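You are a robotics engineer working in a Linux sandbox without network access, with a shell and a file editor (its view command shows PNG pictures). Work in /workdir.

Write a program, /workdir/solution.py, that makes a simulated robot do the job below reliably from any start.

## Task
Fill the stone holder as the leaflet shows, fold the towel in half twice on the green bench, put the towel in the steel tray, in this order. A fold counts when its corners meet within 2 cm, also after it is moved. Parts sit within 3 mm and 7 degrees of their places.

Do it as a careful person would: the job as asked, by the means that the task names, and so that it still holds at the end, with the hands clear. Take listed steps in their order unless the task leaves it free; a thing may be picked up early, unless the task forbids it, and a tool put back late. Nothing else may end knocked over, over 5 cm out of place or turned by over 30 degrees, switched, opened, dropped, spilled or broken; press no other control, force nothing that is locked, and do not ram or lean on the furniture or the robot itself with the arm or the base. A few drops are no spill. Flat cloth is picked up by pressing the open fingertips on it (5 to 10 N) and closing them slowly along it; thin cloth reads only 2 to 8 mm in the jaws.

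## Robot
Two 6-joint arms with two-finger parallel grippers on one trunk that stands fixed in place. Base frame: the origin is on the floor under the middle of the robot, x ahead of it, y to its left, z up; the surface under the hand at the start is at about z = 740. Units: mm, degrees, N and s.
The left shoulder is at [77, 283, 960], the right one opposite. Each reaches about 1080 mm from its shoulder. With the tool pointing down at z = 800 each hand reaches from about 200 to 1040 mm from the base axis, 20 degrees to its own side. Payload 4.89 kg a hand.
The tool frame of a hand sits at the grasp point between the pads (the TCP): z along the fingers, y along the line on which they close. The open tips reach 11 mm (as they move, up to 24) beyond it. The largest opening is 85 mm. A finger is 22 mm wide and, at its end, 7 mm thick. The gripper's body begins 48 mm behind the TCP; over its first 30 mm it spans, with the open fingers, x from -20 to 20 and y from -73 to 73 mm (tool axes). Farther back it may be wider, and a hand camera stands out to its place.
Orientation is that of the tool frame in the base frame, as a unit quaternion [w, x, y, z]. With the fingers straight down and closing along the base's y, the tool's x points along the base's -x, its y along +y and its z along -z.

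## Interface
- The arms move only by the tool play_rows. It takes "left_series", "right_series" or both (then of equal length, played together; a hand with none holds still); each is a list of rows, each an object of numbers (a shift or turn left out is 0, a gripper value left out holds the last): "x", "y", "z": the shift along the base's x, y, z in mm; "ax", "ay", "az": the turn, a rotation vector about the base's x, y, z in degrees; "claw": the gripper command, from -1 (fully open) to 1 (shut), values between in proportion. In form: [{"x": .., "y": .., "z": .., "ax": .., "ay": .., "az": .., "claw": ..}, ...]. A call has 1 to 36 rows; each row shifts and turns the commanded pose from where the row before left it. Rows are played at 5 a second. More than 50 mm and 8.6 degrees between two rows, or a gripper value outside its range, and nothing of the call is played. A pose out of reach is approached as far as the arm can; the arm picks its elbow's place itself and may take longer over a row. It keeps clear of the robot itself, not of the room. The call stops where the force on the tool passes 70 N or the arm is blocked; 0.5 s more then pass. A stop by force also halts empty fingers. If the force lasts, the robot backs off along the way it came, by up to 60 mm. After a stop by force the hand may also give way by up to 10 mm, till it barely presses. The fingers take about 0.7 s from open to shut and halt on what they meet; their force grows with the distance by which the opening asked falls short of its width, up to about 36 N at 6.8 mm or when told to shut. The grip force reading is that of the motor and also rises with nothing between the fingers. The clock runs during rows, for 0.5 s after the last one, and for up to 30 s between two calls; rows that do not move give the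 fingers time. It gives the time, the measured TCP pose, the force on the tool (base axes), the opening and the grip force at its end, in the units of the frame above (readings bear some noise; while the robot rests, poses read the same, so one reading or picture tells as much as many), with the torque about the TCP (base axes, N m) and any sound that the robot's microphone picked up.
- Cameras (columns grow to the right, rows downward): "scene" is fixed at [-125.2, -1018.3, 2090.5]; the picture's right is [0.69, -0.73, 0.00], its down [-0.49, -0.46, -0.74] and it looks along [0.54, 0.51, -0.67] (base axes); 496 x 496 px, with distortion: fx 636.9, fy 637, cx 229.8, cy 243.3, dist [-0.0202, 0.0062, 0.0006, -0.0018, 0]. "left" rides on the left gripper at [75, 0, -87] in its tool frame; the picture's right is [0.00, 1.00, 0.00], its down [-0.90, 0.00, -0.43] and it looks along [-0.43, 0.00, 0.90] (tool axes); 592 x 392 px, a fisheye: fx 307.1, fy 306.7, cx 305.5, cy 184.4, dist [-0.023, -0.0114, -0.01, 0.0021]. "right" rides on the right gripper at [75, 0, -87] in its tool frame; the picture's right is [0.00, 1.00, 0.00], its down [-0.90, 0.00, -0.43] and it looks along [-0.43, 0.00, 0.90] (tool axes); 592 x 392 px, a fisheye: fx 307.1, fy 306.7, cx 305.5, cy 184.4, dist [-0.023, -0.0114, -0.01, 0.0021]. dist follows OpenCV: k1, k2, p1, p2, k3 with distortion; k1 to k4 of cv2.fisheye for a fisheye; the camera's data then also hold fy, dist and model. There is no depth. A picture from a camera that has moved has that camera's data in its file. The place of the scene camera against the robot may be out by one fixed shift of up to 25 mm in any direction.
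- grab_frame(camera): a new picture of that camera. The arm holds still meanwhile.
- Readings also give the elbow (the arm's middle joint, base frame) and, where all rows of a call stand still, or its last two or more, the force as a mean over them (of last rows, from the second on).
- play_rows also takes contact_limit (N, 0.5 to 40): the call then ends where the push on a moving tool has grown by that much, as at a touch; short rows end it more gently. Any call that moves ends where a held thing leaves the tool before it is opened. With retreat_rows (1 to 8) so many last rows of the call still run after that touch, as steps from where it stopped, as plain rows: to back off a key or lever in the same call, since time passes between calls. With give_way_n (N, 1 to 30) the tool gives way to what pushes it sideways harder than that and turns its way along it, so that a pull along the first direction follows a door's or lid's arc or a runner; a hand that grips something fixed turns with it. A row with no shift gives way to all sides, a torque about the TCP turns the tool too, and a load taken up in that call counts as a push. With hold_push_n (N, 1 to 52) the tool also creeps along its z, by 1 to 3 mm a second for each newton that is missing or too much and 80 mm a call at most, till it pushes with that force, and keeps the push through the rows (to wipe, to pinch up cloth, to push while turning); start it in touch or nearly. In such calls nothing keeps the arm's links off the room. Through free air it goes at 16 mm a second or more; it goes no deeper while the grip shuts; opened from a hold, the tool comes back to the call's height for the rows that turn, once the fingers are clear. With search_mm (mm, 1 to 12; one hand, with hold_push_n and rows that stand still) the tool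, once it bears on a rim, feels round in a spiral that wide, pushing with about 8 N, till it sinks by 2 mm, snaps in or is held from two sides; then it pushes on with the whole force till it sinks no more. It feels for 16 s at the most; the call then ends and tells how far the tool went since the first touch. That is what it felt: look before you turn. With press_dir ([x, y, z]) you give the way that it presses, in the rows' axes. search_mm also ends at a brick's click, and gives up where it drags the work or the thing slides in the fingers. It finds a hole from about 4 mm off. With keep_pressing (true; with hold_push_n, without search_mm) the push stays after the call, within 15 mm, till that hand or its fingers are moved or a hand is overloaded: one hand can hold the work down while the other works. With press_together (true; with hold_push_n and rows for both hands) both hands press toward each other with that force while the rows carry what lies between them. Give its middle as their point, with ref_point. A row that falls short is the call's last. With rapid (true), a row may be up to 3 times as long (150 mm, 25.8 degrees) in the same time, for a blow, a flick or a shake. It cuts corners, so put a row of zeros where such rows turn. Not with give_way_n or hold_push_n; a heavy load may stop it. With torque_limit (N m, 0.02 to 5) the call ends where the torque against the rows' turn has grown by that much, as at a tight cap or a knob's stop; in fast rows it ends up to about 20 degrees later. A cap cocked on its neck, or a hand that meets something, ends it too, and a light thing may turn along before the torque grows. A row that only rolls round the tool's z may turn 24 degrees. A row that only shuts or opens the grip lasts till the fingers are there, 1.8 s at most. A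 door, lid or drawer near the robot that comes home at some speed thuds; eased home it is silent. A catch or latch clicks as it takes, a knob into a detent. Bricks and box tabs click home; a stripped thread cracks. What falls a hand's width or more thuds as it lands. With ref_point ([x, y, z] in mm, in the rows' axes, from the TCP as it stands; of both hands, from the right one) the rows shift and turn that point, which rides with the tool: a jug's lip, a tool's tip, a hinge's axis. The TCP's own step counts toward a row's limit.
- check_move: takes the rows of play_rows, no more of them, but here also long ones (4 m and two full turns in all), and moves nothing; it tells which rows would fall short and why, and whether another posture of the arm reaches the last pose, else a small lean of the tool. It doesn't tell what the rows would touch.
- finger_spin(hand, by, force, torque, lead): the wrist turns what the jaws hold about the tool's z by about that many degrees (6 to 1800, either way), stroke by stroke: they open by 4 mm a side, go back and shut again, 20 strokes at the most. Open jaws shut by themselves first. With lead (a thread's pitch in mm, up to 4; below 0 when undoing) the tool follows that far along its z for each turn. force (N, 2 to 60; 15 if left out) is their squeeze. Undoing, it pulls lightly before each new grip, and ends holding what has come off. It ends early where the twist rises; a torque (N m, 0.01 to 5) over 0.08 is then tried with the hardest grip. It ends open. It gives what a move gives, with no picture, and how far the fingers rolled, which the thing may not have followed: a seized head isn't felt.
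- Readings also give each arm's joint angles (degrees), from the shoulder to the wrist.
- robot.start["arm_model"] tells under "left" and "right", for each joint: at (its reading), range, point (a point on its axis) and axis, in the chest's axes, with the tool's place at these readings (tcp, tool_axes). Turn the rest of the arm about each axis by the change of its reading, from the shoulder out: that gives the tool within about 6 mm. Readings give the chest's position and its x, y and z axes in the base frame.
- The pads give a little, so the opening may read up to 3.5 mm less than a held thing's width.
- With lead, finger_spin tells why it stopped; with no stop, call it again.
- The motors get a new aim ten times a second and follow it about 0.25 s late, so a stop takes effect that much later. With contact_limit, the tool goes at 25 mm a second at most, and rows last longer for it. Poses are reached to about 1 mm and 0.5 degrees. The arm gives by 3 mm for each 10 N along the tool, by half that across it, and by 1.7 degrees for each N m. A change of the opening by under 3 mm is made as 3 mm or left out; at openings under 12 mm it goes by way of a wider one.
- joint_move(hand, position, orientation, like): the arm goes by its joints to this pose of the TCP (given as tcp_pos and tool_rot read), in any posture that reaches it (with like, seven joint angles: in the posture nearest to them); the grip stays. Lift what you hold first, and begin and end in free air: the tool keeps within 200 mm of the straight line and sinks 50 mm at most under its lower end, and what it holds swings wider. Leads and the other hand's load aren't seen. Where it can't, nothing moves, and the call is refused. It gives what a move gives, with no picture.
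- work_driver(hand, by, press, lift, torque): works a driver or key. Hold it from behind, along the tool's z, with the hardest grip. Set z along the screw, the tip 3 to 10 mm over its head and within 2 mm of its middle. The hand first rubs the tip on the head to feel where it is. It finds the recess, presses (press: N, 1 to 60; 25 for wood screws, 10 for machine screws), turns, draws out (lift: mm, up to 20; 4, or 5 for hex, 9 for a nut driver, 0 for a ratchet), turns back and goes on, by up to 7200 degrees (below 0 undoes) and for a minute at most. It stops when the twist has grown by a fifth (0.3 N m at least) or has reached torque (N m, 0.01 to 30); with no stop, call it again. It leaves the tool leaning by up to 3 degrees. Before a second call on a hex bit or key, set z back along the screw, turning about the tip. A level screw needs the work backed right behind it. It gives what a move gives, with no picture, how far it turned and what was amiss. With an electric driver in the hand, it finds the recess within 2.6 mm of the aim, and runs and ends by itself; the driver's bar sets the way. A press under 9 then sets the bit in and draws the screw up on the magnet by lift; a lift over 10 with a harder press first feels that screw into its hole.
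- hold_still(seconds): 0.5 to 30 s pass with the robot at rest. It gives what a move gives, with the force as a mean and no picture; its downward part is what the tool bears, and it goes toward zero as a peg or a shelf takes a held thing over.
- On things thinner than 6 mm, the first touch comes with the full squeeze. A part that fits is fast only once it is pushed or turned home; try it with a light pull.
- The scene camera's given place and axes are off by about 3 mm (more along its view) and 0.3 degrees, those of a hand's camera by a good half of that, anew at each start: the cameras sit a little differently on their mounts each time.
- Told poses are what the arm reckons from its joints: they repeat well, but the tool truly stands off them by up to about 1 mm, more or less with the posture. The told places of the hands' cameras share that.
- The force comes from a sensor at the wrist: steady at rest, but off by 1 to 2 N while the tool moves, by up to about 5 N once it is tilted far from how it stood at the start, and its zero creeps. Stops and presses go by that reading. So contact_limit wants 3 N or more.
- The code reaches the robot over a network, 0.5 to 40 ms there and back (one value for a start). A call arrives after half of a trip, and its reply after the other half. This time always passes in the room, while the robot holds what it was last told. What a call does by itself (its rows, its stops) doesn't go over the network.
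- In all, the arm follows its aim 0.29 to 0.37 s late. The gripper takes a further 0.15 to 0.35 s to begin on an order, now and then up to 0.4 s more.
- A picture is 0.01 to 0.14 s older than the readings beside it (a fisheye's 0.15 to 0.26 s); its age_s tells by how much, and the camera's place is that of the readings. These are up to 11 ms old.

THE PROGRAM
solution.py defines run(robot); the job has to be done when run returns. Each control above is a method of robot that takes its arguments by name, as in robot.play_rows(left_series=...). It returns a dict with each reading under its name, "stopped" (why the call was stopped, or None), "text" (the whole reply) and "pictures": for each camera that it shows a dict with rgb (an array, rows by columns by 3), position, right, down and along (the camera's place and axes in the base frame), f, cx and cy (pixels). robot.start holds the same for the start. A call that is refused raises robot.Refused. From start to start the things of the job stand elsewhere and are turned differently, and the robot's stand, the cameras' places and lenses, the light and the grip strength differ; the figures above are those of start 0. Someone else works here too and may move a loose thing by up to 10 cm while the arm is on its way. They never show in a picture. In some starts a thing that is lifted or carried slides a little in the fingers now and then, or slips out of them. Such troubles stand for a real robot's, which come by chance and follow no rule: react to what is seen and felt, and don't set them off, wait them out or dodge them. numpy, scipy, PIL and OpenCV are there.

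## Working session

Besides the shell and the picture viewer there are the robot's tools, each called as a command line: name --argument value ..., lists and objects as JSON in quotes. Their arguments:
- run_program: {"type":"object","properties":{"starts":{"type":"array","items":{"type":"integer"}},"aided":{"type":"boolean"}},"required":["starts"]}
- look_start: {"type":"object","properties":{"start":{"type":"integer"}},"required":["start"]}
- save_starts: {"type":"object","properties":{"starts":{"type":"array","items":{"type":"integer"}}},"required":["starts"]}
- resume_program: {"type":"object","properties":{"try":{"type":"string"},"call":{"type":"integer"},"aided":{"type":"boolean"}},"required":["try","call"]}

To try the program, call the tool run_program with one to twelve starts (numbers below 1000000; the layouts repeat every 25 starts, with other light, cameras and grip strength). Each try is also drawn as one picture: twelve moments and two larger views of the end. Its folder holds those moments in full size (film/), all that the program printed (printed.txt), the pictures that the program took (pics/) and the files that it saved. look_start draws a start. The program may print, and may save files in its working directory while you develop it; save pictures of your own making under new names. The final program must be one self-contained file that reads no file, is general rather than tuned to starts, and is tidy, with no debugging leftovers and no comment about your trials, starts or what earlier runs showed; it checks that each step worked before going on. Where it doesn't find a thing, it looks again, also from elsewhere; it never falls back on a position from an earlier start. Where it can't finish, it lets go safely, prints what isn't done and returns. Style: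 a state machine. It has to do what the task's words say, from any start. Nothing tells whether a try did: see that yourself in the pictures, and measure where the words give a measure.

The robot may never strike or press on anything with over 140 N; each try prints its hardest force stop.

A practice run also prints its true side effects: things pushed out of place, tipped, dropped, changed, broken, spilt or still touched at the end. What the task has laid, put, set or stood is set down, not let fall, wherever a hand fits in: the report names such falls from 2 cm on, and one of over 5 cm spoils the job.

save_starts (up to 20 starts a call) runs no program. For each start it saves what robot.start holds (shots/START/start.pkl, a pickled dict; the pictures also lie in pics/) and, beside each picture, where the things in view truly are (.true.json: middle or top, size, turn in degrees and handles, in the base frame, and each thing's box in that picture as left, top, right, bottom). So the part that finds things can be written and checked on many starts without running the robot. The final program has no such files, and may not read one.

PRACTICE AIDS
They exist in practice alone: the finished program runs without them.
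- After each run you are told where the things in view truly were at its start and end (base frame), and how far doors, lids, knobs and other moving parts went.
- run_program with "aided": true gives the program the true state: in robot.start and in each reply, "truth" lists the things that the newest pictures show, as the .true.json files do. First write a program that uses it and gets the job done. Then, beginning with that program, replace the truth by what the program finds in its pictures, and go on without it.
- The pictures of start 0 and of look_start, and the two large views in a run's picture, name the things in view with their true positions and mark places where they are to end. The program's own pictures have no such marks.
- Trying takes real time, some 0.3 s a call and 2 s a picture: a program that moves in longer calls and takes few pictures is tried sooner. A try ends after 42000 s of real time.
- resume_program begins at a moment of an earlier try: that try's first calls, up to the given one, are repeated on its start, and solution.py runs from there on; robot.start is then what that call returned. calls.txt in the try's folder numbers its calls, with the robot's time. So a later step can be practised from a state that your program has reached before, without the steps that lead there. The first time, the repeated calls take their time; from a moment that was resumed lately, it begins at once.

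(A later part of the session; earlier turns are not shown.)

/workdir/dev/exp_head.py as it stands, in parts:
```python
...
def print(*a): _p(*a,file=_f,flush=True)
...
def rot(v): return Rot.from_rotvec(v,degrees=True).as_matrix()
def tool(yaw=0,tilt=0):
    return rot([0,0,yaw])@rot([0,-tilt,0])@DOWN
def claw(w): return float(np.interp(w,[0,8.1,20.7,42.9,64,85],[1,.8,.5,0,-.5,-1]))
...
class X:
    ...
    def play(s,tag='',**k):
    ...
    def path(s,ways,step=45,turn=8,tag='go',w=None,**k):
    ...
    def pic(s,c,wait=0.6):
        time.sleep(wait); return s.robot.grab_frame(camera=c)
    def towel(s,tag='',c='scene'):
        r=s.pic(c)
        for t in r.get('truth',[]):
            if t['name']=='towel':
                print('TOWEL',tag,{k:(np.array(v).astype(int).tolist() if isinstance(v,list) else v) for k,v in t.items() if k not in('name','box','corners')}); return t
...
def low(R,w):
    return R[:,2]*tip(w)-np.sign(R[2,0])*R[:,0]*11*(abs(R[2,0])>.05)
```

View /workdir/tmp/s5.png

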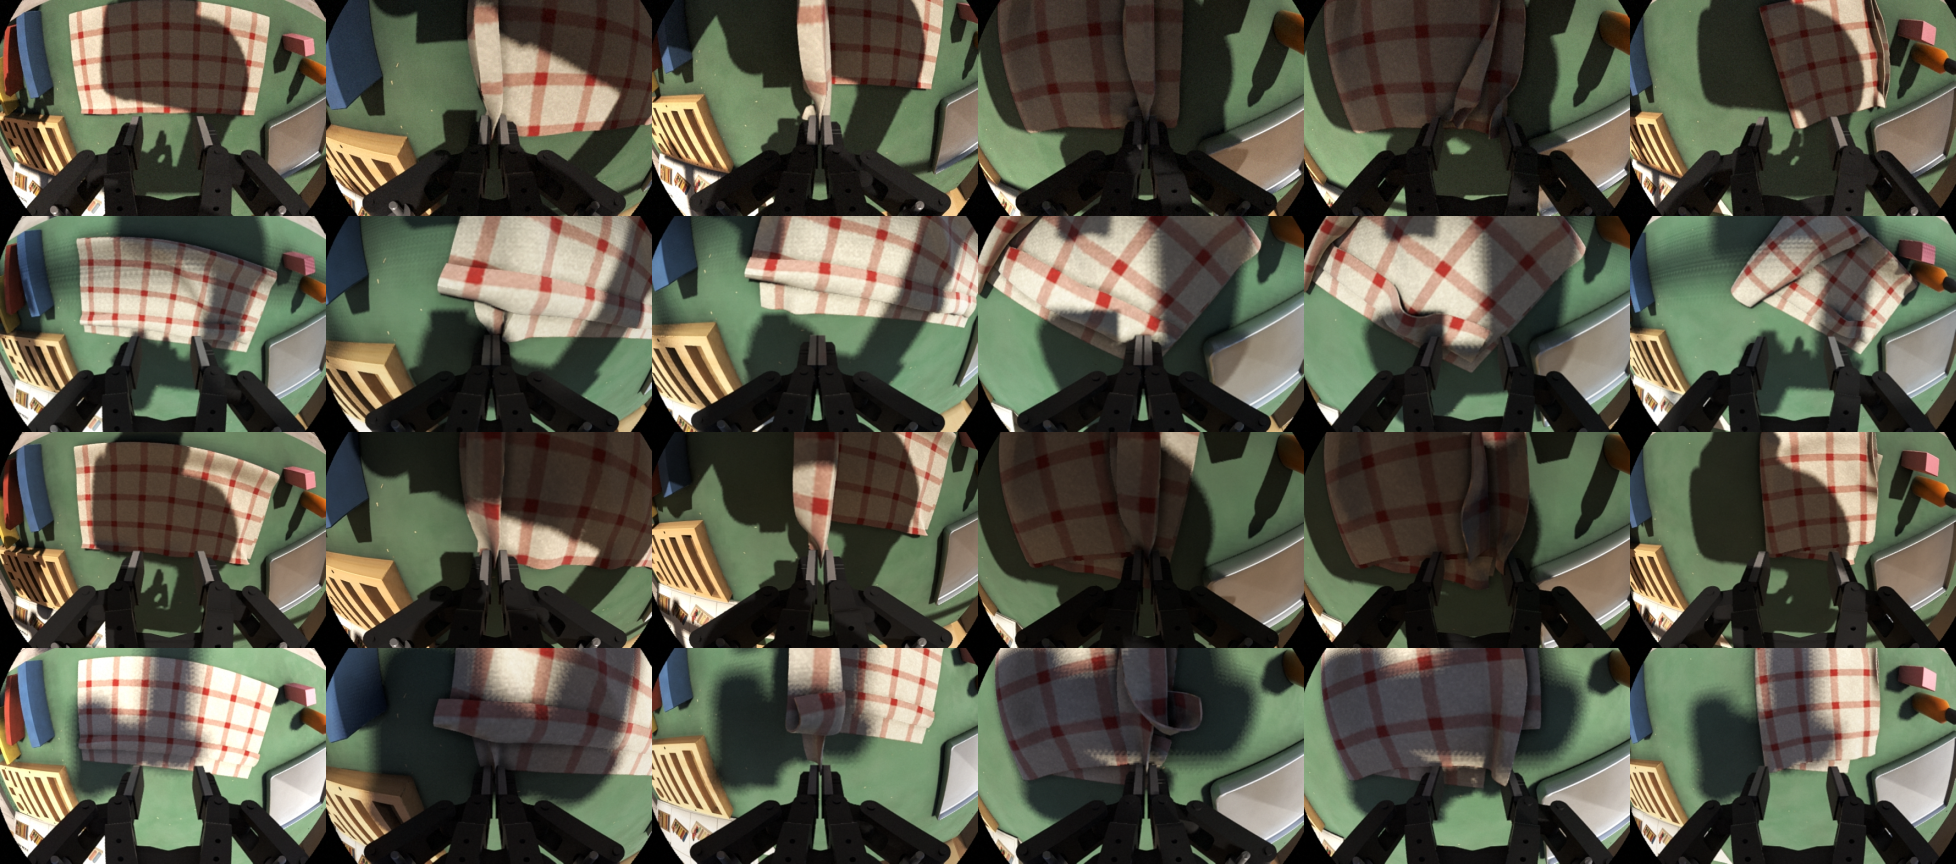

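```bash
cd /workdir; ls; ls dev runs tmp | head -100
```

```text
dev
pics
runs
shots
solution.py
start0
tmp
dev:
ba0.py
ba1.py
cam0.py
exp_fold.py
exp_head.py
tl.sh

runs:
003_start9
004_start0
005_start2
006_start10
008_start31
008_start56
008_start6
008_start81
009_start106
009_start131
009_start31
009_start56
009_start6
009_start81
010_start31
010_start56
010_start6
010_start81

tmp:
a.png
s1.png
s2.png
s3.png
s4.png
s5.png
sheet.py
```

```bash
cd /workdir; cat dev/exp_head.py; cat dev/exp_fold.py; cat dev/tl.sh; cat dev/cam0.py
```

```text
import numpy as np, time, math
from scipy.spatial.transform import Rotation as Rot

_f=open('log.txt','w')
_p=print
def print(*a): _p(*a,file=_f,flush=True)
def q2R(q): return Rot.from_quat([q[1],q[2],q[3],q[0]]).as_matrix()
DOWN=np.array([[-1.,0,0],[0,1,0],[0,0,-1]])
def rot(v): return Rot.from_rotvec(v,degrees=True).as_matrix()
def tool(yaw=0,tilt=0):
    return rot([0,0,yaw])@rot([0,-tilt,0])@DOWN
def claw(w): return float(np.interp(w,[0,8.1,20.7,42.9,64,85],[1,.8,.5,0,-.5,-1]))
def tip(w): return float(np.interp(w,[0,17,30,43,64,85],[24.3,24.2,23.3,21.8,17.8,11]))
class X:
    def __init__(s,robot):
        s.robot=robot; s.r=robot.start; s.cmd={h:s.pose(h) for h in('left','right')}
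    def pose(s,h): return np.array(s.r[h+'_tcp_pos']),q2R(s.r[h+'_tool_rot'])
    def say(s,h,tag=''):
        r=s.r; p,R=s.pose(h)
        print(tag,h[0],p,Rot.from_matrix(R@DOWN.T).as_rotvec(degrees=True).round(1),'w',r[h+'_width'],'g',r[h+'_grip_force'],'F',r[h+'_contact_force'],(r['stopped'] or '')[:70],'t',r['time'])
    def play(s,tag='',**k):
        s.r=s.robot.play_rows(**k)
        for h in('left','right'):
            if h+'_series' in k:
                if tag: s.say(h,tag)
                p,R=s.cmd[h]
                for r in k[h+'_series']:
                    p=p+[r.get(a,0) for a in 'xyz']; R=rot([r.get(a,0) for a in('ax','ay','az')])@R
                s.cmd[h]=s.pose(h) if s.r['stopped'] or 'hold_push_n' in k else (p,R)
        return s.r
    def path(s,ways,step=45,turn=8,tag='go',w=None,**k):
        rows={h:[] for h in ways}; cur={h:s.cmd[h] for h in ways}
        for i in range(len(next(iter(ways.values())))):
            D={}
            for h in ways:
                p,R=ways[h][i]; p=np.array(p,float); D[h]=(p-cur[h][0],Rot.from_matrix(R@cur[h][1].T).as_rotvec(degrees=True)); cur[h]=(p,R)
            n=max(max(1,math.ceil(np.linalg.norm(d)/step),math.ceil(np.linalg.norm(v)/turn)) for d,v in D.values())
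            for h,(d,v) in D.items():
                r=dict(zip(('x','y','z','ax','ay','az'),map(float,np.r_[d,v]/n)))
                if w is not None: r['claw']=claw(w)
                rows[h]+=[dict(r) for _ in range(n)]
        N=len(next(iter(rows.values())))
        for a in range(0,N,36):
            s.play(tag if a+36>=N else '',**{h+'_series':rows[h][a:a+36] for h in rows},**k)
            if s.r['stopped']: print('STOP',s.r['stopped'][:150]); break
        return s.r
    def go(s,h,p,R=None,**k): return s.path({h:[(p,s.cmd[h][1] if R is None else R)]},**k)
    def pic(s,c,wait=0.6):
        time.sleep(wait); return s.robot.grab_frame(camera=c)
    def towel(s,tag='',c='scene'):
        r=s.pic(c)
        for t in r.get('truth',[]):
            if t['name']=='towel':
                print('TOWEL',tag,{k:(np.array(v).astype(int).tolist() if isinstance(v,list) else v) for k,v in t.items() if k not in('name','box','corners')}); return t
def reach(h,p,R):
    s=1 if h=='left' else -1
    W=np.asarray(p,float)-242*R[:,2]-[60,420*s,960]
    rho=np.hypot(W[0],W[1]); phi=math.atan2(W[1],W[0])+s*math.asin(min(1,134/rho))
    u=np.array([math.cos(phi),math.sin(phi),0]); v=np.array([-u[1],u[0],0])
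    a=np.cross(R[:,2],v); a/=np.linalg.norm(a); w=W-100*a
    return 817-np.hypot(w@u,w[2])
def low(R,w):
    return R[:,2]*tip(w)-np.sign(R[2,0])*R[:,0]*11*(abs(R[2,0])>.05)
KEYS=[605.3]+[672.3, 624.1, 514.5, 622.4, 625.7, 618.6, 559.6]
def variant(robot): return int(np.argmin(np.abs(np.array(KEYS)-robot.start['left_tcp_pos'][0])))
def pinch(x,spec,w,force=6,n=8):
    # spec: hand -> (contact point, R, shift while closing)
    P={h:np.array(c,float)-low(R,w) for h,(c,R,s) in spec.items()}
    x.path({h:[(P[h]+[0,0,60],spec[h][1])] for h in spec},w=w,tag='')
    x.path({h:[(P[h]+[0,0,7],spec[h][1])] for h in spec},step=25,tag='')
    x.play('press',**{h+'_series':[{}]*6 for h in spec},hold_push_n=force,press_dir=[0,0,-1])
    x.play('close',**{h+'_series':[dict(claw=float(v),x=spec[h][2][0]/n,y=spec[h][2][1]/n) for v in np.linspace(claw(w),1,n+1)[1:]]+[{}]*2 for h in spec},hold_push_n=force,press_dir=[0,0,-1])
def tips(x,h):
    p,R=x.cmd[h]; return p+R[:,2]*20


def fold1(x,C,w=32,over=13,side=12,rel=10,end=-15,peak=110,sweep=3):
    S={'left':1,'right':-1}; N={'left':C[0],'right':C[1]}
    R0={h:tool(-90*S[h],0) for h in S}
    pinch(x,{h:(N[h]+[over,-S[h]*side,0],R0[h],np.array([w/2,0,0])) for h in S},w)
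    G={h:x.cmd[h][0] for h in S}
    def way(h,dx,z): return (np.array([dx,G[h][1],741+z+24]),R0[h])
    xf=665; L=355
    x.path({h:[way(h,G[h][0],26),way(h,xf+178-L+27,36)] for h in S},step=25,tag=''); t=x.towel('dragged')
    D=np.array(t['own_corners']); xe=D[2:,0].mean(); xf=xe-177
    x.path({h:[way(h,xf-110,peak*.8),way(h,xf,peak),way(h,xe-60,rel+25),way(h,xe+end-5,rel)] for h in S},step=20,tag=''); x.towel('down')
    x.play('',**{h+'_series':[dict(claw=claw(40))]+[{}]*3 for h in S}); x.towel('open')
    x.path({h:[way(h,xe+end-5,sweep+3),way(h,xe+40,sweep+3),way(h,xe+40,100)] for h in S},step=15,tag='')
    x.path({'left':[([780,130,900],tool())],'right':[([600,-100,1000],tool())]},tag=''); return x.towel('end1','left')
def fold2(x,C,w=40,over=16,roll=0,force=7,keep=1,rel=12,end=-20,sweep=6,tn=40,tf=5,peak=100):
    xe=C[2:,0].mean(); yl=C[3,1]; yr=C[2,1]
    R={'left':rot([roll,0,0])@tool(0,tf),'right':rot([roll,0,0])@tool(0,tn)}
    X0={'left':xe-22,'right':xe-177+18}
    x.path({'left':[([X0['left'],yr+over,900],R['left'])],'right':[([X0['right']-30,yr+over,900],R['right'])]},tag='',w=w)
    pinch(x,{h:([X0[h],yr+over,745],R[h],np.array([0,keep*w/2,0])) for h in R},w,force)
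    x.towel('pinched2','left')
    G={h:x.cmd[h][0] for h in R}; g=G['left'][1]; ym=(yl+yr)/2
    def way(h,y,z): return (np.array([G[h][0],y,G[h][2]+z]),R[h])
    x.path({h:[way(h,g+10,35),way(h,ym-20,peak)] for h in R},step=20); x.towel('top2'); x.pic('left',0)
    x.path({h:[way(h,yl-60,rel+28),way(h,yl+end,rel)] for h in R},step=20); x.towel('down2','left')
    x.play('',**{h+'_series':[dict(claw=claw(46))]+[{}]*3 for h in R}); x.towel('open2','left')
    x.path({h:[way(h,yl+end,sweep),way(h,yl+30,sweep),way(h,yl+30,100)] for h in R},step=15,tag='')
    x.path({'left':[([800,200,880],tool())],'right':[([500,-100,1000],tool())]},tag=''); return x.towel('end2','left')
for d in "$@"; do echo $d; grep -E "^(close|STOP|\{|TOWEL (down|end|top|pinched2|open))" $d/log.txt | sed -e "s/'centre.*top_z'//; s/'own_corners'://; s/'lies_open'//; s/, /,/g" | cut -c1-${W:-125}; done
import numpy as np, cv2, json
from scipy.spatial.transform import Rotation as Rot
class Cam:
    def __init__(s,d,rgb=None):
        s.p=np.array(d['position'],float); R=np.array([d['right'],d['down'],d['along']],float).T
        u,_,vt=np.linalg.svd(R); s.R=u@vt
        s.f=d['f']; s.fy=d['fy']; s.cx=d['cx']; s.cy=d['cy']; s.k=np.array(d['dist']); s.fish=d['model']=='fisheye'; s.rgb=rgb
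    def proj(s,P,dp=None,dr=None):
        p=s.p; R=s.R
        if dp is not None: p=p+R@dp; R=R@Rot.from_rotvec(dr).as_matrix()
        c=(np.asarray(P,float)-p)@R
        if s.fish:
            r=np.hypot(c[...,0],c[...,1])+1e-9; t=np.arctan2(r,c[...,2]); t2=t*t; k=s.k
            td=t*(1+t2*(k[0]+t2*(k[1]+t2*(k[2]+t2*k[3]))))
            return np.stack([s.f*td*c[...,0]/r+s.cx,s.fy*td*c[...,1]/r+s.cy],-1)
        x=c[...,0]/c[...,2];y=c[...,1]/c[...,2];r2=x*x+y*y;k=s.k
        g=1+r2*(k[0]+r2*(k[1]+r2*k[4]))
        return np.stack([s.f*(x*g+2*k[2]*x*y+k[3]*(r2+2*x*x))+s.cx,s.fy*(y*g+k[2]*(r2+2*y*y)+2*k[3]*x*y)+s.cy],-1)
    def top(s,x0,x1,y0,y1,z,res,**kw):
        X,Y=np.meshgrid(np.arange(x1,x0,-res),np.arange(y1,y0,-res),indexing='ij')
        uv=s.proj(np.stack([X,Y,np.full_like(X,z)],-1),**kw).astype(np.float32)
        return cv2.remap(s.rgb,uv[...,0],uv[...,1],cv2.INTER_CUBIC)
def load(path):
    return Cam(json.load(open(path+'.json')),cv2.imread(path+'.png')[...,::-1].copy())
```

View /workdir/start0/pics/000_scene.png

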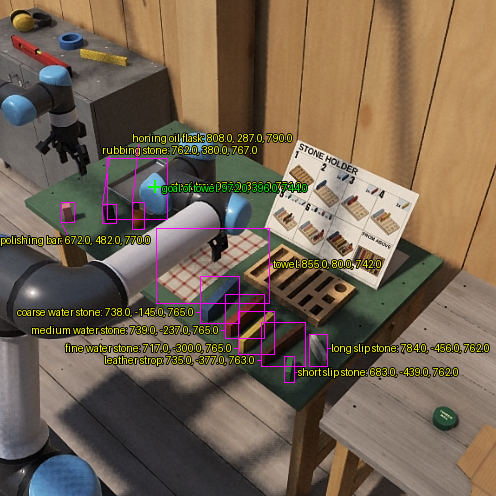

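```bash
cd /workdir; cat dev/ba1.py; cat solution.py | tail -30; cat shots/6/pics/000_scene.true.json | head -c 3500
```

```text
import sys; sys.path[:0]=['dev','tmp']
from cam0 import *; from sheet import sheet
from scipy.optimize import least_squares
from scipy.ndimage import gaussian_filter1d
cams=[load(f'runs/005_start2/pics/{n}_right') for n in ['003','007','010','013','017','021','024','028','031','035','039','042','081','084']]
# u along x, v along y, about the holder's middle
P0=np.array([[0,111.2,151.5,27.5],[0,63,141.5,23.5],[0,18.8,131.5,19.5],[0,-23.5,151.5,16.5],[37.5,-63.5,76.5,15.5],[-50,-63.5,51.5,17.5],[-58,-108.2,35.5,25.5],[-2,-108.2,27.5,29.5],[56.5,-108.2,35.5,35.5],[0,0,177,276]],float)
def samples(P,N):
    pts=[];nor=[]
    for i,(u,v,a,b) in enumerate(P):
        sg=-1 if i==9 else 1
        if i==8:
            t=np.linspace(0,2*np.pi,24,endpoint=False); n=np.c_[np.cos(t),np.sin(t)]
            pts.append([u,v]+n*(a+b)/4); nor.append(n); continue
        na,nb=N[i]
        for s in(-1,1):
            t=np.linspace(-1,1,na)*(a/2-3); pts.append(np.c_[u+t,np.full(na,v+s*b/2)]); nor.append(np.tile([0,s*sg],(na,1)))
            t=np.linspace(-1,1,nb)*(b/2-3); pts.append(np.c_[np.full(nb,u+s*a/2),v+t]); nor.append(np.tile([s*sg,0],(nb,1)))
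    return np.vstack(pts),np.vstack(nor).astype(float)
N=[(max(3,int(a/5)),max(3,int(b/4))) for u,v,a,b in P0]
def world(h,q):
    c,s=np.cos(h[2]),np.sin(h[2]); return np.c_[h[0]+c*q[:,0]-s*q[:,1],h[1]+s*q[:,0]+c*q[:,1],np.full(len(q),h[3])]
def measure(c,h,P,m,R):
    q,n=samples(P,N); t=n[:,::-1]*[1,-1]
    a=c.proj(world(h,q),m[:3],m[3:]); ta=c.proj(world(h,q+t),m[:3],m[3:])-a; na=c.proj(world(h,q+n),m[:3],m[3:])-a
    ta/=np.linalg.norm(ta,axis=1)[:,None]; nn=ta[:,::-1]*[1,-1]; nn*=np.sign((nn*na).sum(1))[:,None]
    s=np.arange(-R-3,R+3.01,0.25); img=c.rgb.astype(np.float32); prof=0
    for k in(-1,0,1):
        g=(a[:,None]+s[None,:,None]*nn[:,None]+k*ta[:,None]).astype(np.float32)
        prof=prof+cv2.remap(img,g[...,0],g[...,1],cv2.INTER_CUBIC)/3
    G=gaussian_filter1d(prof[...,0],2.5,axis=1,order=1)*4
    j=G[:,12:-12].argmax(1)+12; i=np.arange(len(j))
    d=(G[i,j-1]-G[i,j+1])/(2*(G[i,j-1]-2*G[i,j]+G[i,j+1])-1e-9)
    out=prof[i,np.minimum(j+10,len(s)-1)]; inn=prof[i,j-10]
    ok=(G[i,j]>5)&(np.abs(d)<.6)&(out[:,0]>1.25*out[:,2])&(out[:,0]>60)&(a[:,0]>8)&(a[:,0]<584)&(a[:,1]>8)&(a[:,1]<384)
    return ok,a+nn*(s[j]+d*.25)[:,None],nn
h=np.array([895.5,-314.5,0,767.]); m=np.zeros(6); P=P0.copy(); E=np.zeros((len(cams),3)); bias=0
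for it,R in enumerate([6,4,2.5,2,1.5]):
    M=[measure(c,h,P,m,R) for c in cams]
    def unpack(x): return x[:4],x[4:10]*[1,1,1,.01,.01,.01],x[10:50].reshape(10,4),x[50:-1].reshape(-1,3),x[-1]
    def res(x):
        h,m,P,E,b=unpack(x); W=world(h,samples(P,N)[0]); r=[]
        for c,(ok,a,nn),e in zip(cams,M,E): r.append((((c.proj(W+e,m[:3],m[3:])-a)*nn).sum(1)+b)[ok]/0.3)
        return np.concatenate(r+[x[4:7]/2,x[7:10]/.3,P[9,:2]*100,(P-P0).ravel()/(3 if it>1 else .1),E.ravel()/.1,[P[8,2]-P[8,3]]])
    x=np.r_[h,m/[1,1,1,.01,.01,.01],P.ravel(),E.ravel(),bias]
    o=least_squares(res,x,loss='cauchy',f_scale=1.5 if it>1 else 5); h,m,P,E,bias=unpack(o.x)
    print(it,h.round(3),m[:3].round(2),np.degrees(m[3:]).round(3),np.median(np.abs(o.fun))*.3,bias,[k[0].sum() for k in M])
print(P.round(2)); print(E.round(2))
    S={'left':1,'right':-1}; N={'left':C[0],'right':C[1]}
    R0={h:tool(-90*S[h],0) for h in S}
    pinch(x,{h:(N[h]+[over,-S[h]*side,0],R0[h],np.array([w/2,0,0])) for h in S},w)
    G={h:x.cmd[h][0] for h in S}
    def way(h,dx,z): return (np.array([dx,G[h][1],741+z+24]),R0[h])
    xf=665; L=355
    x.path({h:[way(h,G[h][0],26),way(h,xf+178-L+27,36)] for h in S},step=25,tag=''); t=x.towel('dragged')
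    D=np.array(t['own_corners']); xe=D[2:,0].mean(); xf=xe-177
    x.path({h:[way(h,xf-110,peak*.8),way(h,xf,peak),way(h,xe-60,rel+25),way(h,xe+end-5,rel)] for h in S},step=20,tag=''); x.towel('down')
    x.play('',**{h+'_series':[dict(claw=claw(40))]+[{}]*3 for h in S}); x.towel('open')
    x.path({h:[way(h,xe+end-5,sweep+3),way(h,xe+40,sweep+3),way(h,xe+40,100)] for h in S},step=15,tag='')
    x.path({'left':[([780,130,900],tool())],'right':[([600,-100,1000],tool())]},tag=''); return x.towel('end1','left')
def fold2(x,C,w=40,over=16,roll=0,force=7,keep=1,rel=12,end=-20,sweep=6,tn=40,tf=5,peak=100):
    xe=C[2:,0].mean(); yl=C[3,1]; yr=C[2,1]
    R={'left':rot([roll,0,0])@tool(0,tf),'right':rot([roll,0,0])@tool(0,tn)}
    X0={'left':xe-22,'right':xe-177+18}
    x.path({'left':[([X0['left'],yr+over,900],R['left'])],'right':[([X0['right']-30,yr+over,900],R['right'])]},tag='',w=w)
    pinch(x,{h:([X0[h],yr+over,745],R[h],np.array([0,keep*w/2,0])) for h in R},w,force)
    x.towel('pinched2','left')
    G={h:x.cmd[h][0] for h in R}; g=G['left'][1]; ym=(yl+yr)/2
    def way(h,y,z): return (np.array([G[h][0],y,G[h][2]+z]),R[h])
    x.path({h:[way(h,g+10,35),way(h,ym-20,peak)] for h in R},step=20); x.towel('top2'); x.pic('left',0)
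    x.path({h:[way(h,yl-60,rel+28),way(h,yl+end,rel)] for h in R},step=20); x.towel('down2','left')
    x.play('',**{h+'_series':[dict(claw=claw(46))]+[{}]*3 for h in R}); x.towel('open2','left')
    x.path({h:[way(h,yl+end,sweep),way(h,yl+30,sweep),way(h,yl+30,100)] for h in R},step=15,tag='')
    x.path({'left':[([800,200,880],tool())],'right':[([500,-100,1000],tool())]},tag=''); return x.towel('end2','left')
def run(robot):
    x=X(robot); t=x.towel('start'); C=np.array(t['own_corners'])
    v=[dict(over=15),dict(over=15,roll=5),dict(over=27),dict(over=27,keep=0)][variant(robot)]
    print(v); t=fold1(x,C); fold2(x,np.array(t['own_corners']),**v)
{"time_s": 0.0, "things": [{"name": "coarse water stone", "centre": [720.0, -101.0, 765.0], "size": [26.0, 150.0, 50.0], "yaw": -85.0, "tilt": 0, "foot_top_z": [740.0, 790.0], "box": [121, 276, 183, 320]}, {"name": "medium water stone", "centre": [722.0, -172.0, 765.0], "size": [22.0, 140.0, 50.0], "yaw": -106.0, "tilt": 0, "foot_top_z": [740.0, 790.0], "box": [132, 303, 194, 333]}, {"name": "fine water stone", "centre": [773.0, -241.0, 765.0], "size": [18.0, 130.0, 50.0], "yaw": -79.0, "tilt": 0, "foot_top_z": [740.0, 790.0], "box": [169, 308, 220, 353]}, {"name": "leather strop", "centre": [753.0, -305.0, 763.0], "size": [15.0, 150.0, 46.0], "yaw": -100.0, "tilt": 0, "foot_top_z": [740.0, 786.0], "box": [164, 339, 232, 373]}, {"name": "long slip stone", "centre": [829.0, -379.0, 762.0], "size": [14.0, 75.0, 44.0], "yaw": 56.0, "tilt": 0, "foot_top_z": [740.0, 784.0], "box": [228, 358, 265, 378]}, {"name": "short slip stone", "centre": [682.0, -367.0, 762.0], "size": [16.0, 50.0, 44.0], "yaw": -128.0, "tilt": 0, "foot_top_z": [740.0, 784.0], "box": [166, 382, 193, 404]}, {"name": "rubbing stone", "centre": [699.0, 555.0, 767.0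], "size": [24.0, 34.0, 55.0], "yaw": 157.0, "tilt": 0, "foot_top_z": [740.0, 795.0], "box": [78, 168, 91, 186]}, {"name": "polishing bar", "centre": [706.0, 342.0, 770.0], "size": [28.0, 26.0, 60.0], "yaw": 109.0, "tilt": 0, "foot_top_z": [740.0, 800.0], "box": [94, 195, 109, 217]}, {"name": "honing oil flask", "centre": [745.0, 397.0, 790.0], "size": [34.0, 34.0, 100.0], "yaw": 76.0, "tilt": 0, "foot_top_z": [740.0, 840.0], "box": [102, 175, 116, 205]}, {"name": "towel", "centre": [855.0, 130.0, 742.0], "corners": [[678.0, 286.0, 741.0], [678.0, -26.0, 741.0], [1033.0, -25.0, 741.0], [1033.0, 286.0, 742.0]], "top_z": 759.0, "own_corners": [[678.0, 286.0, 741.0], [678.0, -26.0, 741.0], [1033.0, -25.0, 741.0], [1033.0, 286.0, 742.0]], "lies_open": 0.96, "box": [99, 195, 247, 291]}, {"name": "green bench", "top": [985.0, 130.0, 740.0], "size": [1180.0, 690.0], "yaw": -90.0}, {"name": "cloth tray", "top": [934.0, 474.0, 744.0], "size": [229.0, 229.0], "yaw": -68.0}]}
```

```bash
cd /workdir; cat > dev/exp_mid.py <<'EOF'
KEYS=[605.3]+[672.3, 624.1, 514.5, 622.4, 625.7, 618.6, 559.6]
def variant(robot): return int(np.argmin(np.abs(np.array(KEYS)-robot.start['left_tcp_pos'][0])))
def pinch(x,spec,w,force=6,n=8):
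    P={h:np.array(c,float)-low(R,w) for h,(c,R,s) in spec.items()}
    x.path({h:[(P[h]+[0,0,60],spec[h][1])] for h in spec},w=w,tag='')
    x.path({h:[(P[h]+[0,0,7],spec[h][1])] for h in spec},step=25,tag='')
    x.play('press',**{h+'_series':[{}]*6 for h in spec},hold_push_n=force,press_dir=[0,0,-1])
    x.play('close',**{h+'_series':[dict(claw=float(v),x=spec[h][2][0]/n,y=spec[h][2][1]/n) for v in np.linspace(claw(w),1,n+1)[1:]]+[{}]*2 for h in spec},hold_push_n=force,press_dir=[0,0,-1])
S={'left':1,'right':-1}
def fold1(x,C,w=40,side=20,tilt=30,drag=30,xe=670,rel=8):
    M={'left':(C[0]+C[3])/2,'right':(C[1]+C[2])/2}
    u=M['left']-M['right']; u[2]=0; W=np.linalg.norm(u); u/=W; a=math.degrees(math.atan2(-u[0],u[1]))
    x.path({h:[(M[h]-S[h]*side*u+[0,0,170],tool(a-90*S[h]))] for h in S},tag='',w=w); x.towel('above','left'); x.pic('right',0)
    pinch(x,{h:(M[h]-S[h]*side*u,tool(a-90*S[h]),np.zeros(3)) for h in S},w)
    G={h:x.cmd[h][0] for h in S}; yc=(G['left'][1]+G['right'][1])/2; half=np.linalg.norm((G['left']-G['right'])[:2])/2
    def way(h,X,z,t=0):
        R=rot([0,-t,0])@tool(-90*S[h]); return (np.array([X,yc+S[h]*half,741+z])-R[:,2]*24,R)
    x.path({h:[(G[h]+[0,0,100],x.cmd[h][1])] for h in S},step=20,tag='lift'); x.towel('lift')
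    x0=xe+160+drag
    x.path({h:[way(h,x0,200)] for h in S},step=20,tag='hang'); x.towel('hang')
    x.path({h:[way(h,x0-40,150,tilt*.2),way(h,xe+50,40,tilt*.8),way(h,xe,rel+10,tilt)] for h in S},step=20,tag='laid'); x.towel('down')
    x.play('',**{h+'_series':[dict(claw=claw(30))]+[{}]*3 for h in S})
    x.path({h:[way(h,xe-25,rel+35,tilt),way(h,xe-25,120,tilt)] for h in S},step=25,tag=''); x.towel('open')
    x.path({'left':[([780,yc,930],tool())],'right':[([600,yc-250,1000],tool())]},tag=''); return x.towel('end1','left')
EOF
cat dev/exp_head.py dev/exp_mid.py > solution.py; cat >> solution.py <<'EOF'
def run(robot):
    x=X(robot); t=x.towel('start'); C=np.array(t['own_corners'])
    v=[dict(),dict(side=45),dict(w=30,tilt=0),dict(w=55,side=30,drag=0)][variant(robot)]
    print(v); t=fold1(x,C,**v)
EOF
```

```text
(no output)
```

run_program --starts '[6,31,56,81]' --aided true

```text
start 6: the program ran to its end; ended at 31 s after 19 calls; force stops 0; side effects: none; picture: runs/011_start6/film.png
truly, at the start (base frame, mm): coarse water stone middle [720.0, -101.0, 765.0], turned -85.0 degrees; medium water stone middle [722.0, -172.0, 765.0], turned -106.0 degrees; fine water stone middle [773.0, -241.0, 765.0], turned -79.0 degrees; leather strop middle [753.0, -305.0, 763.0], turned -100.0 degrees; long slip stone middle [829.0, -379.0, 762.0], turned 56.0 degrees; short slip stone middle [682.0, -367.0, 762.0], turned -128.0 degrees; rubbing stone middle [699.0, 555.0, 767.0], turned 157.0 degrees; polishing bar middle [706.0, 342.0, 770.0], turned 109.0 degrees; honing oil flask middle [745.0, 397.0, 790.0], turned 76.0 degrees; towel middle [855.0, 130.0, 742.0], its own corners [[678.0, 286.0, 741.0], [678.0, -26.0, 741.0],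 [1033.0, -25.0, 741.0], [1033.0, 286.0, 742.0]], 96% lying open; green bench top [985.0, 130.0, 740.0], turned -90.0 degrees; cloth tray top [934.0, 474.0, 744.0], turned -68.0 degrees
truly, at the end (base frame, mm): coarse water stone middle [720.0, -101.0, 765.0], turned -85.0 degrees; medium water stone middle [722.0, -172.0, 765.0], turned -106.0 degrees; fine water stone middle [773.0, -241.0, 765.0], turned -79.0 degrees; leather strop middle [753.0, -305.0, 763.0], turned -100.0 degrees; long slip stone middle [829.0, -379.0, 762.0], turned 56.0 degrees; short slip stone middle [682.0, -367.0, 762.0], turned -128.0 degrees; rubbing stone middle [699.0, 555.0, 767.0], turned 157.0 degrees; polishing bar middle [706.0, 342.0, 770.0], turned 109.0 degrees; honing oil flask middle [745.0, 397.0, 790.0], turned 76.0 degrees; towel middle [752.0, 131.0, 742.0], its own corners [[835.0, 294.0, 741.0], [838.0, -24.0, 741.0], [839.0, -28.0, 743.0], [836.0, 290.0, 743.0]], 50% lying open; green bench top [985.0, 130.0, 740.0], turned -90.0 degrees; cloth tray top [934.0, 474.0, 744.0], turned -68.0 degrees; steel tray middle [934.0, 474.0, 751.0], turned -68.0 degrees

start 31: the program ran to its end; ended at 36 s after 19 calls; force stops 0; side effects: none; picture: runs/011_start31/film.png
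truly, at the start (base frame, mm): coarse water stone middle [720.0, -101.0, 765.0], turned -85.0 degrees; medium water stone middle [722.0, -172.0, 765.0], turned -106.0 degrees; fine water stone middle [773.0, -241.0, 765.0], turned -79.0 degrees; leather strop middle [753.0, -305.0, 763.0], turned -100.0 degrees; long slip stone middle [829.0, -379.0, 762.0], turned 56.0 degrees; short slip stone middle [682.0, -367.0, 762.0], turned -128.0 degrees; rubbing stone middle [699.0, 555.0, 767.0], turned 157.0 degrees; polishing bar middle [706.0, 342.0, 770.0], turned 109.0 degrees; honing oil flask middle [745.0, 397.0, 790.0], turned 76.0 degrees; towel middle [855.0, 130.0, 742.0], its own corners [[678.0, 286.0, 741.0], [678.0, -26.0, 741.0], [1033.0, -25.0, 741.0], [1033.0, 286.0, 742.0]], 96% lying open; green bench top [985.0, 130.0, 740.0], turned -90.0 degrees; cloth tray top [934.0, 474.0, 744.0], turned -68.0 degrees; steel tray middle [934.0, 474.0, 751.0], turned -68.0 degrees
truly, at the end (base frame, mm): coarse water stone middle [720.0, -101.0, 765.0], turned -85.0 degrees; medium water stone middle [722.0, -172.0, 765.0], turned -106.0 degrees; fine water stone middle [773.0, -241.0, 765.0], turned -79.0 degrees; leather strop middle [753.0, -305.0, 763.0], turned -100.0 degrees; long slip stone middle [829.0, -379.0, 762.0], turned 56.0 degrees; short slip stone middle [682.0, -367.0, 762.0], turned -128.0 degrees; rubbing stone middle [699.0, 555.0, 767.0], turned 157.0 degrees; polishing bar middle [706.0, 342.0, 770.0], turned 109.0 degrees; honing oil flask middle [745.0, 397.0, 790.0], turned 76.0 degrees; towel middle [728.0, 131.0, 742.0], its own corners [[734.0, 291.0, 741.0], [725.0, -26.0, 741.0], [813.0, -32.0, 741.0], [824.0, 286.0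, 742.0]], 50% lying open; green bench top [985.0, 130.0, 740.0], turned -90.0 degrees; cloth tray top [934.0, 474.0, 744.0], turned -68.0 degrees; steel tray middle [934.0, 474.0, 751.0], turned -68.0 degrees

start 56: the program ran to its end; ended at 37 s after 19 calls; force stops 0; side effects: none; picture: runs/011_start56/film.png
truly, at the start (base frame, mm): coarse water stone middle [720.0, -101.0, 765.0], turned -85.0 degrees; medium water stone middle [722.0, -172.0, 765.0], turned -106.0 degrees; fine water stone middle [773.0, -241.0, 765.0], turned -79.0 degrees; leather strop middle [753.0, -305.0, 763.0], turned -100.0 degrees; long slip stone middle [829.0, -379.0, 762.0], turned 56.0 degrees; short slip stone middle [682.0, -367.0, 762.0], turned -128.0 degrees; rubbing stone middle [699.0, 555.0, 767.0], turned 157.0 degrees; polishing bar middle [706.0, 342.0, 770.0], turned 109.0 degrees; honing oil flask middle [745.0, 397.0, 790.0], turned 76.0 degrees; towel middle [855.0, 130.0, 742.0], its own corners [[678.0, 286.0, 741.0], [678.0, -26.0, 741.0], [1033.0, -25.0, 741.0], [1033.0, 286.0, 742.0]], 96% lying open; green bench top [985.0, 130.0, 740.0], turned -90.0 degrees; cloth tray top [934.0, 474.0, 744.0], turned -68.0 degrees
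truly, at the end (base frame, mm): coarse water stone middle [720.0, -101.0, 765.0], turned -85.0 degrees; medium water stone middle [722.0, -172.0, 765.0], turned -106.0 degrees; fine water stone middle [773.0, -241.0, 765.0], turned -79.0 degrees; leather strop middle [753.0, -305.0, 763.0], turned -100.0 degrees; long slip stone middle [829.0, -379.0, 762.0], turned 56.0 degrees; short slip stone middle [682.0, -367.0, 762.0], turned -128.0 degrees; rubbing stone middle [699.0, 555.0, 767.0], turned 157.0 degrees; polishing bar middle [706.0, 342.0, 770.0], turned 109.0 degrees; honing oil flask middle [745.0, 397.0, 790.0], turned 76.0 degrees; towel middle [736.0, 123.0, 742.0], its own corners [[837.0, 275.0, 741.0], [804.0, -42.0, 741.0], [798.0, -48.0, 743.0], [840.0, 268.0, 743.0]], 50% lying open; green bench top [985.0, 130.0, 740.0], turned -90.0 degrees; cloth tray top [934.0, 474.0, 744.0], turned -68.0 degrees; steel tray middle [934.0, 474.0, 751.0], turned -68.0 degrees

start 81: the program ran to its end; ended at 36 s after 19 calls; force stops 0; side effects: none; picture: runs/011_start81/film.png
truly, at the start (base frame, mm): coarse water stone middle [720.0, -101.0, 765.0], turned -85.0 degrees; medium water stone middle [722.0, -172.0, 765.0], turned -106.0 degrees; fine water stone middle [773.0, -241.0, 765.0], turned -79.0 degrees; leather strop middle [753.0, -305.0, 763.0], turned -100.0 degrees; long slip stone middle [829.0, -379.0, 762.0], turned 56.0 degrees; short slip stone middle [682.0, -367.0, 762.0], turned -128.0 degrees; rubbing stone middle [699.0, 555.0, 767.0], turned 157.0 degrees; polishing bar middle [706.0, 342.0, 770.0], turned 109.0 degrees; honing oil flask middle [745.0, 397.0, 790.0], turned 76.0 degrees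; towel middle [855.0, 130.0, 742.0], its own corners [[678.0, 286.0, 741.0], [678.0, -26.0, 741.0], [1033.0, -25.0, 741.0], [1033.0, 286.0, 742.0]], 96% lying open; green bench top [985.0, 130.0, 740.0], turned -90.0 degrees; cloth tray top [934.0, 474.0, 744.0], turned -68.0 degrees
truly, at the end (base frame, mm): coarse water stone middle [720.0, -101.0, 765.0], turned -85.0 degrees; medium water stone middle [722.0, -172.0, 765.0], turned -106.0 degrees; fine water stone middle [773.0, -241.0, 765.0], turned -79.0 degrees; leather strop middle [753.0, -305.0, 763.0], turned -100.0 degrees; long slip stone middle [829.0, -379.0, 762.0], turned 56.0 degrees; short slip stone middle [682.0, -367.0, 762.0], turned -128.0 degrees; rubbing stone middle [699.0, 555.0, 767.0], turned 157.0 degrees; polishing bar middle [706.0, 342.0, 770.0], turned 109.0 degrees; honing oil flask middle [745.0, 397.0, 790.0], turned 76.0 degrees; towel middle [725.0, 132.0, 744.0], its own corners [[804.0, 291.0, 741.0], [770.0, -20.0, 741.0], [805.0, -24.0, 741.0], [813.0, 283.0, 743.0]], 43% lying open; green bench top [985.0, 130.0, 740.0], turned -90.0 degrees; cloth tray top [934.0, 474.0, 744.0], turned -68.0 degrees; steel tray middle [934.0, 474.0, 751.0], turned -68.0 degrees
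```

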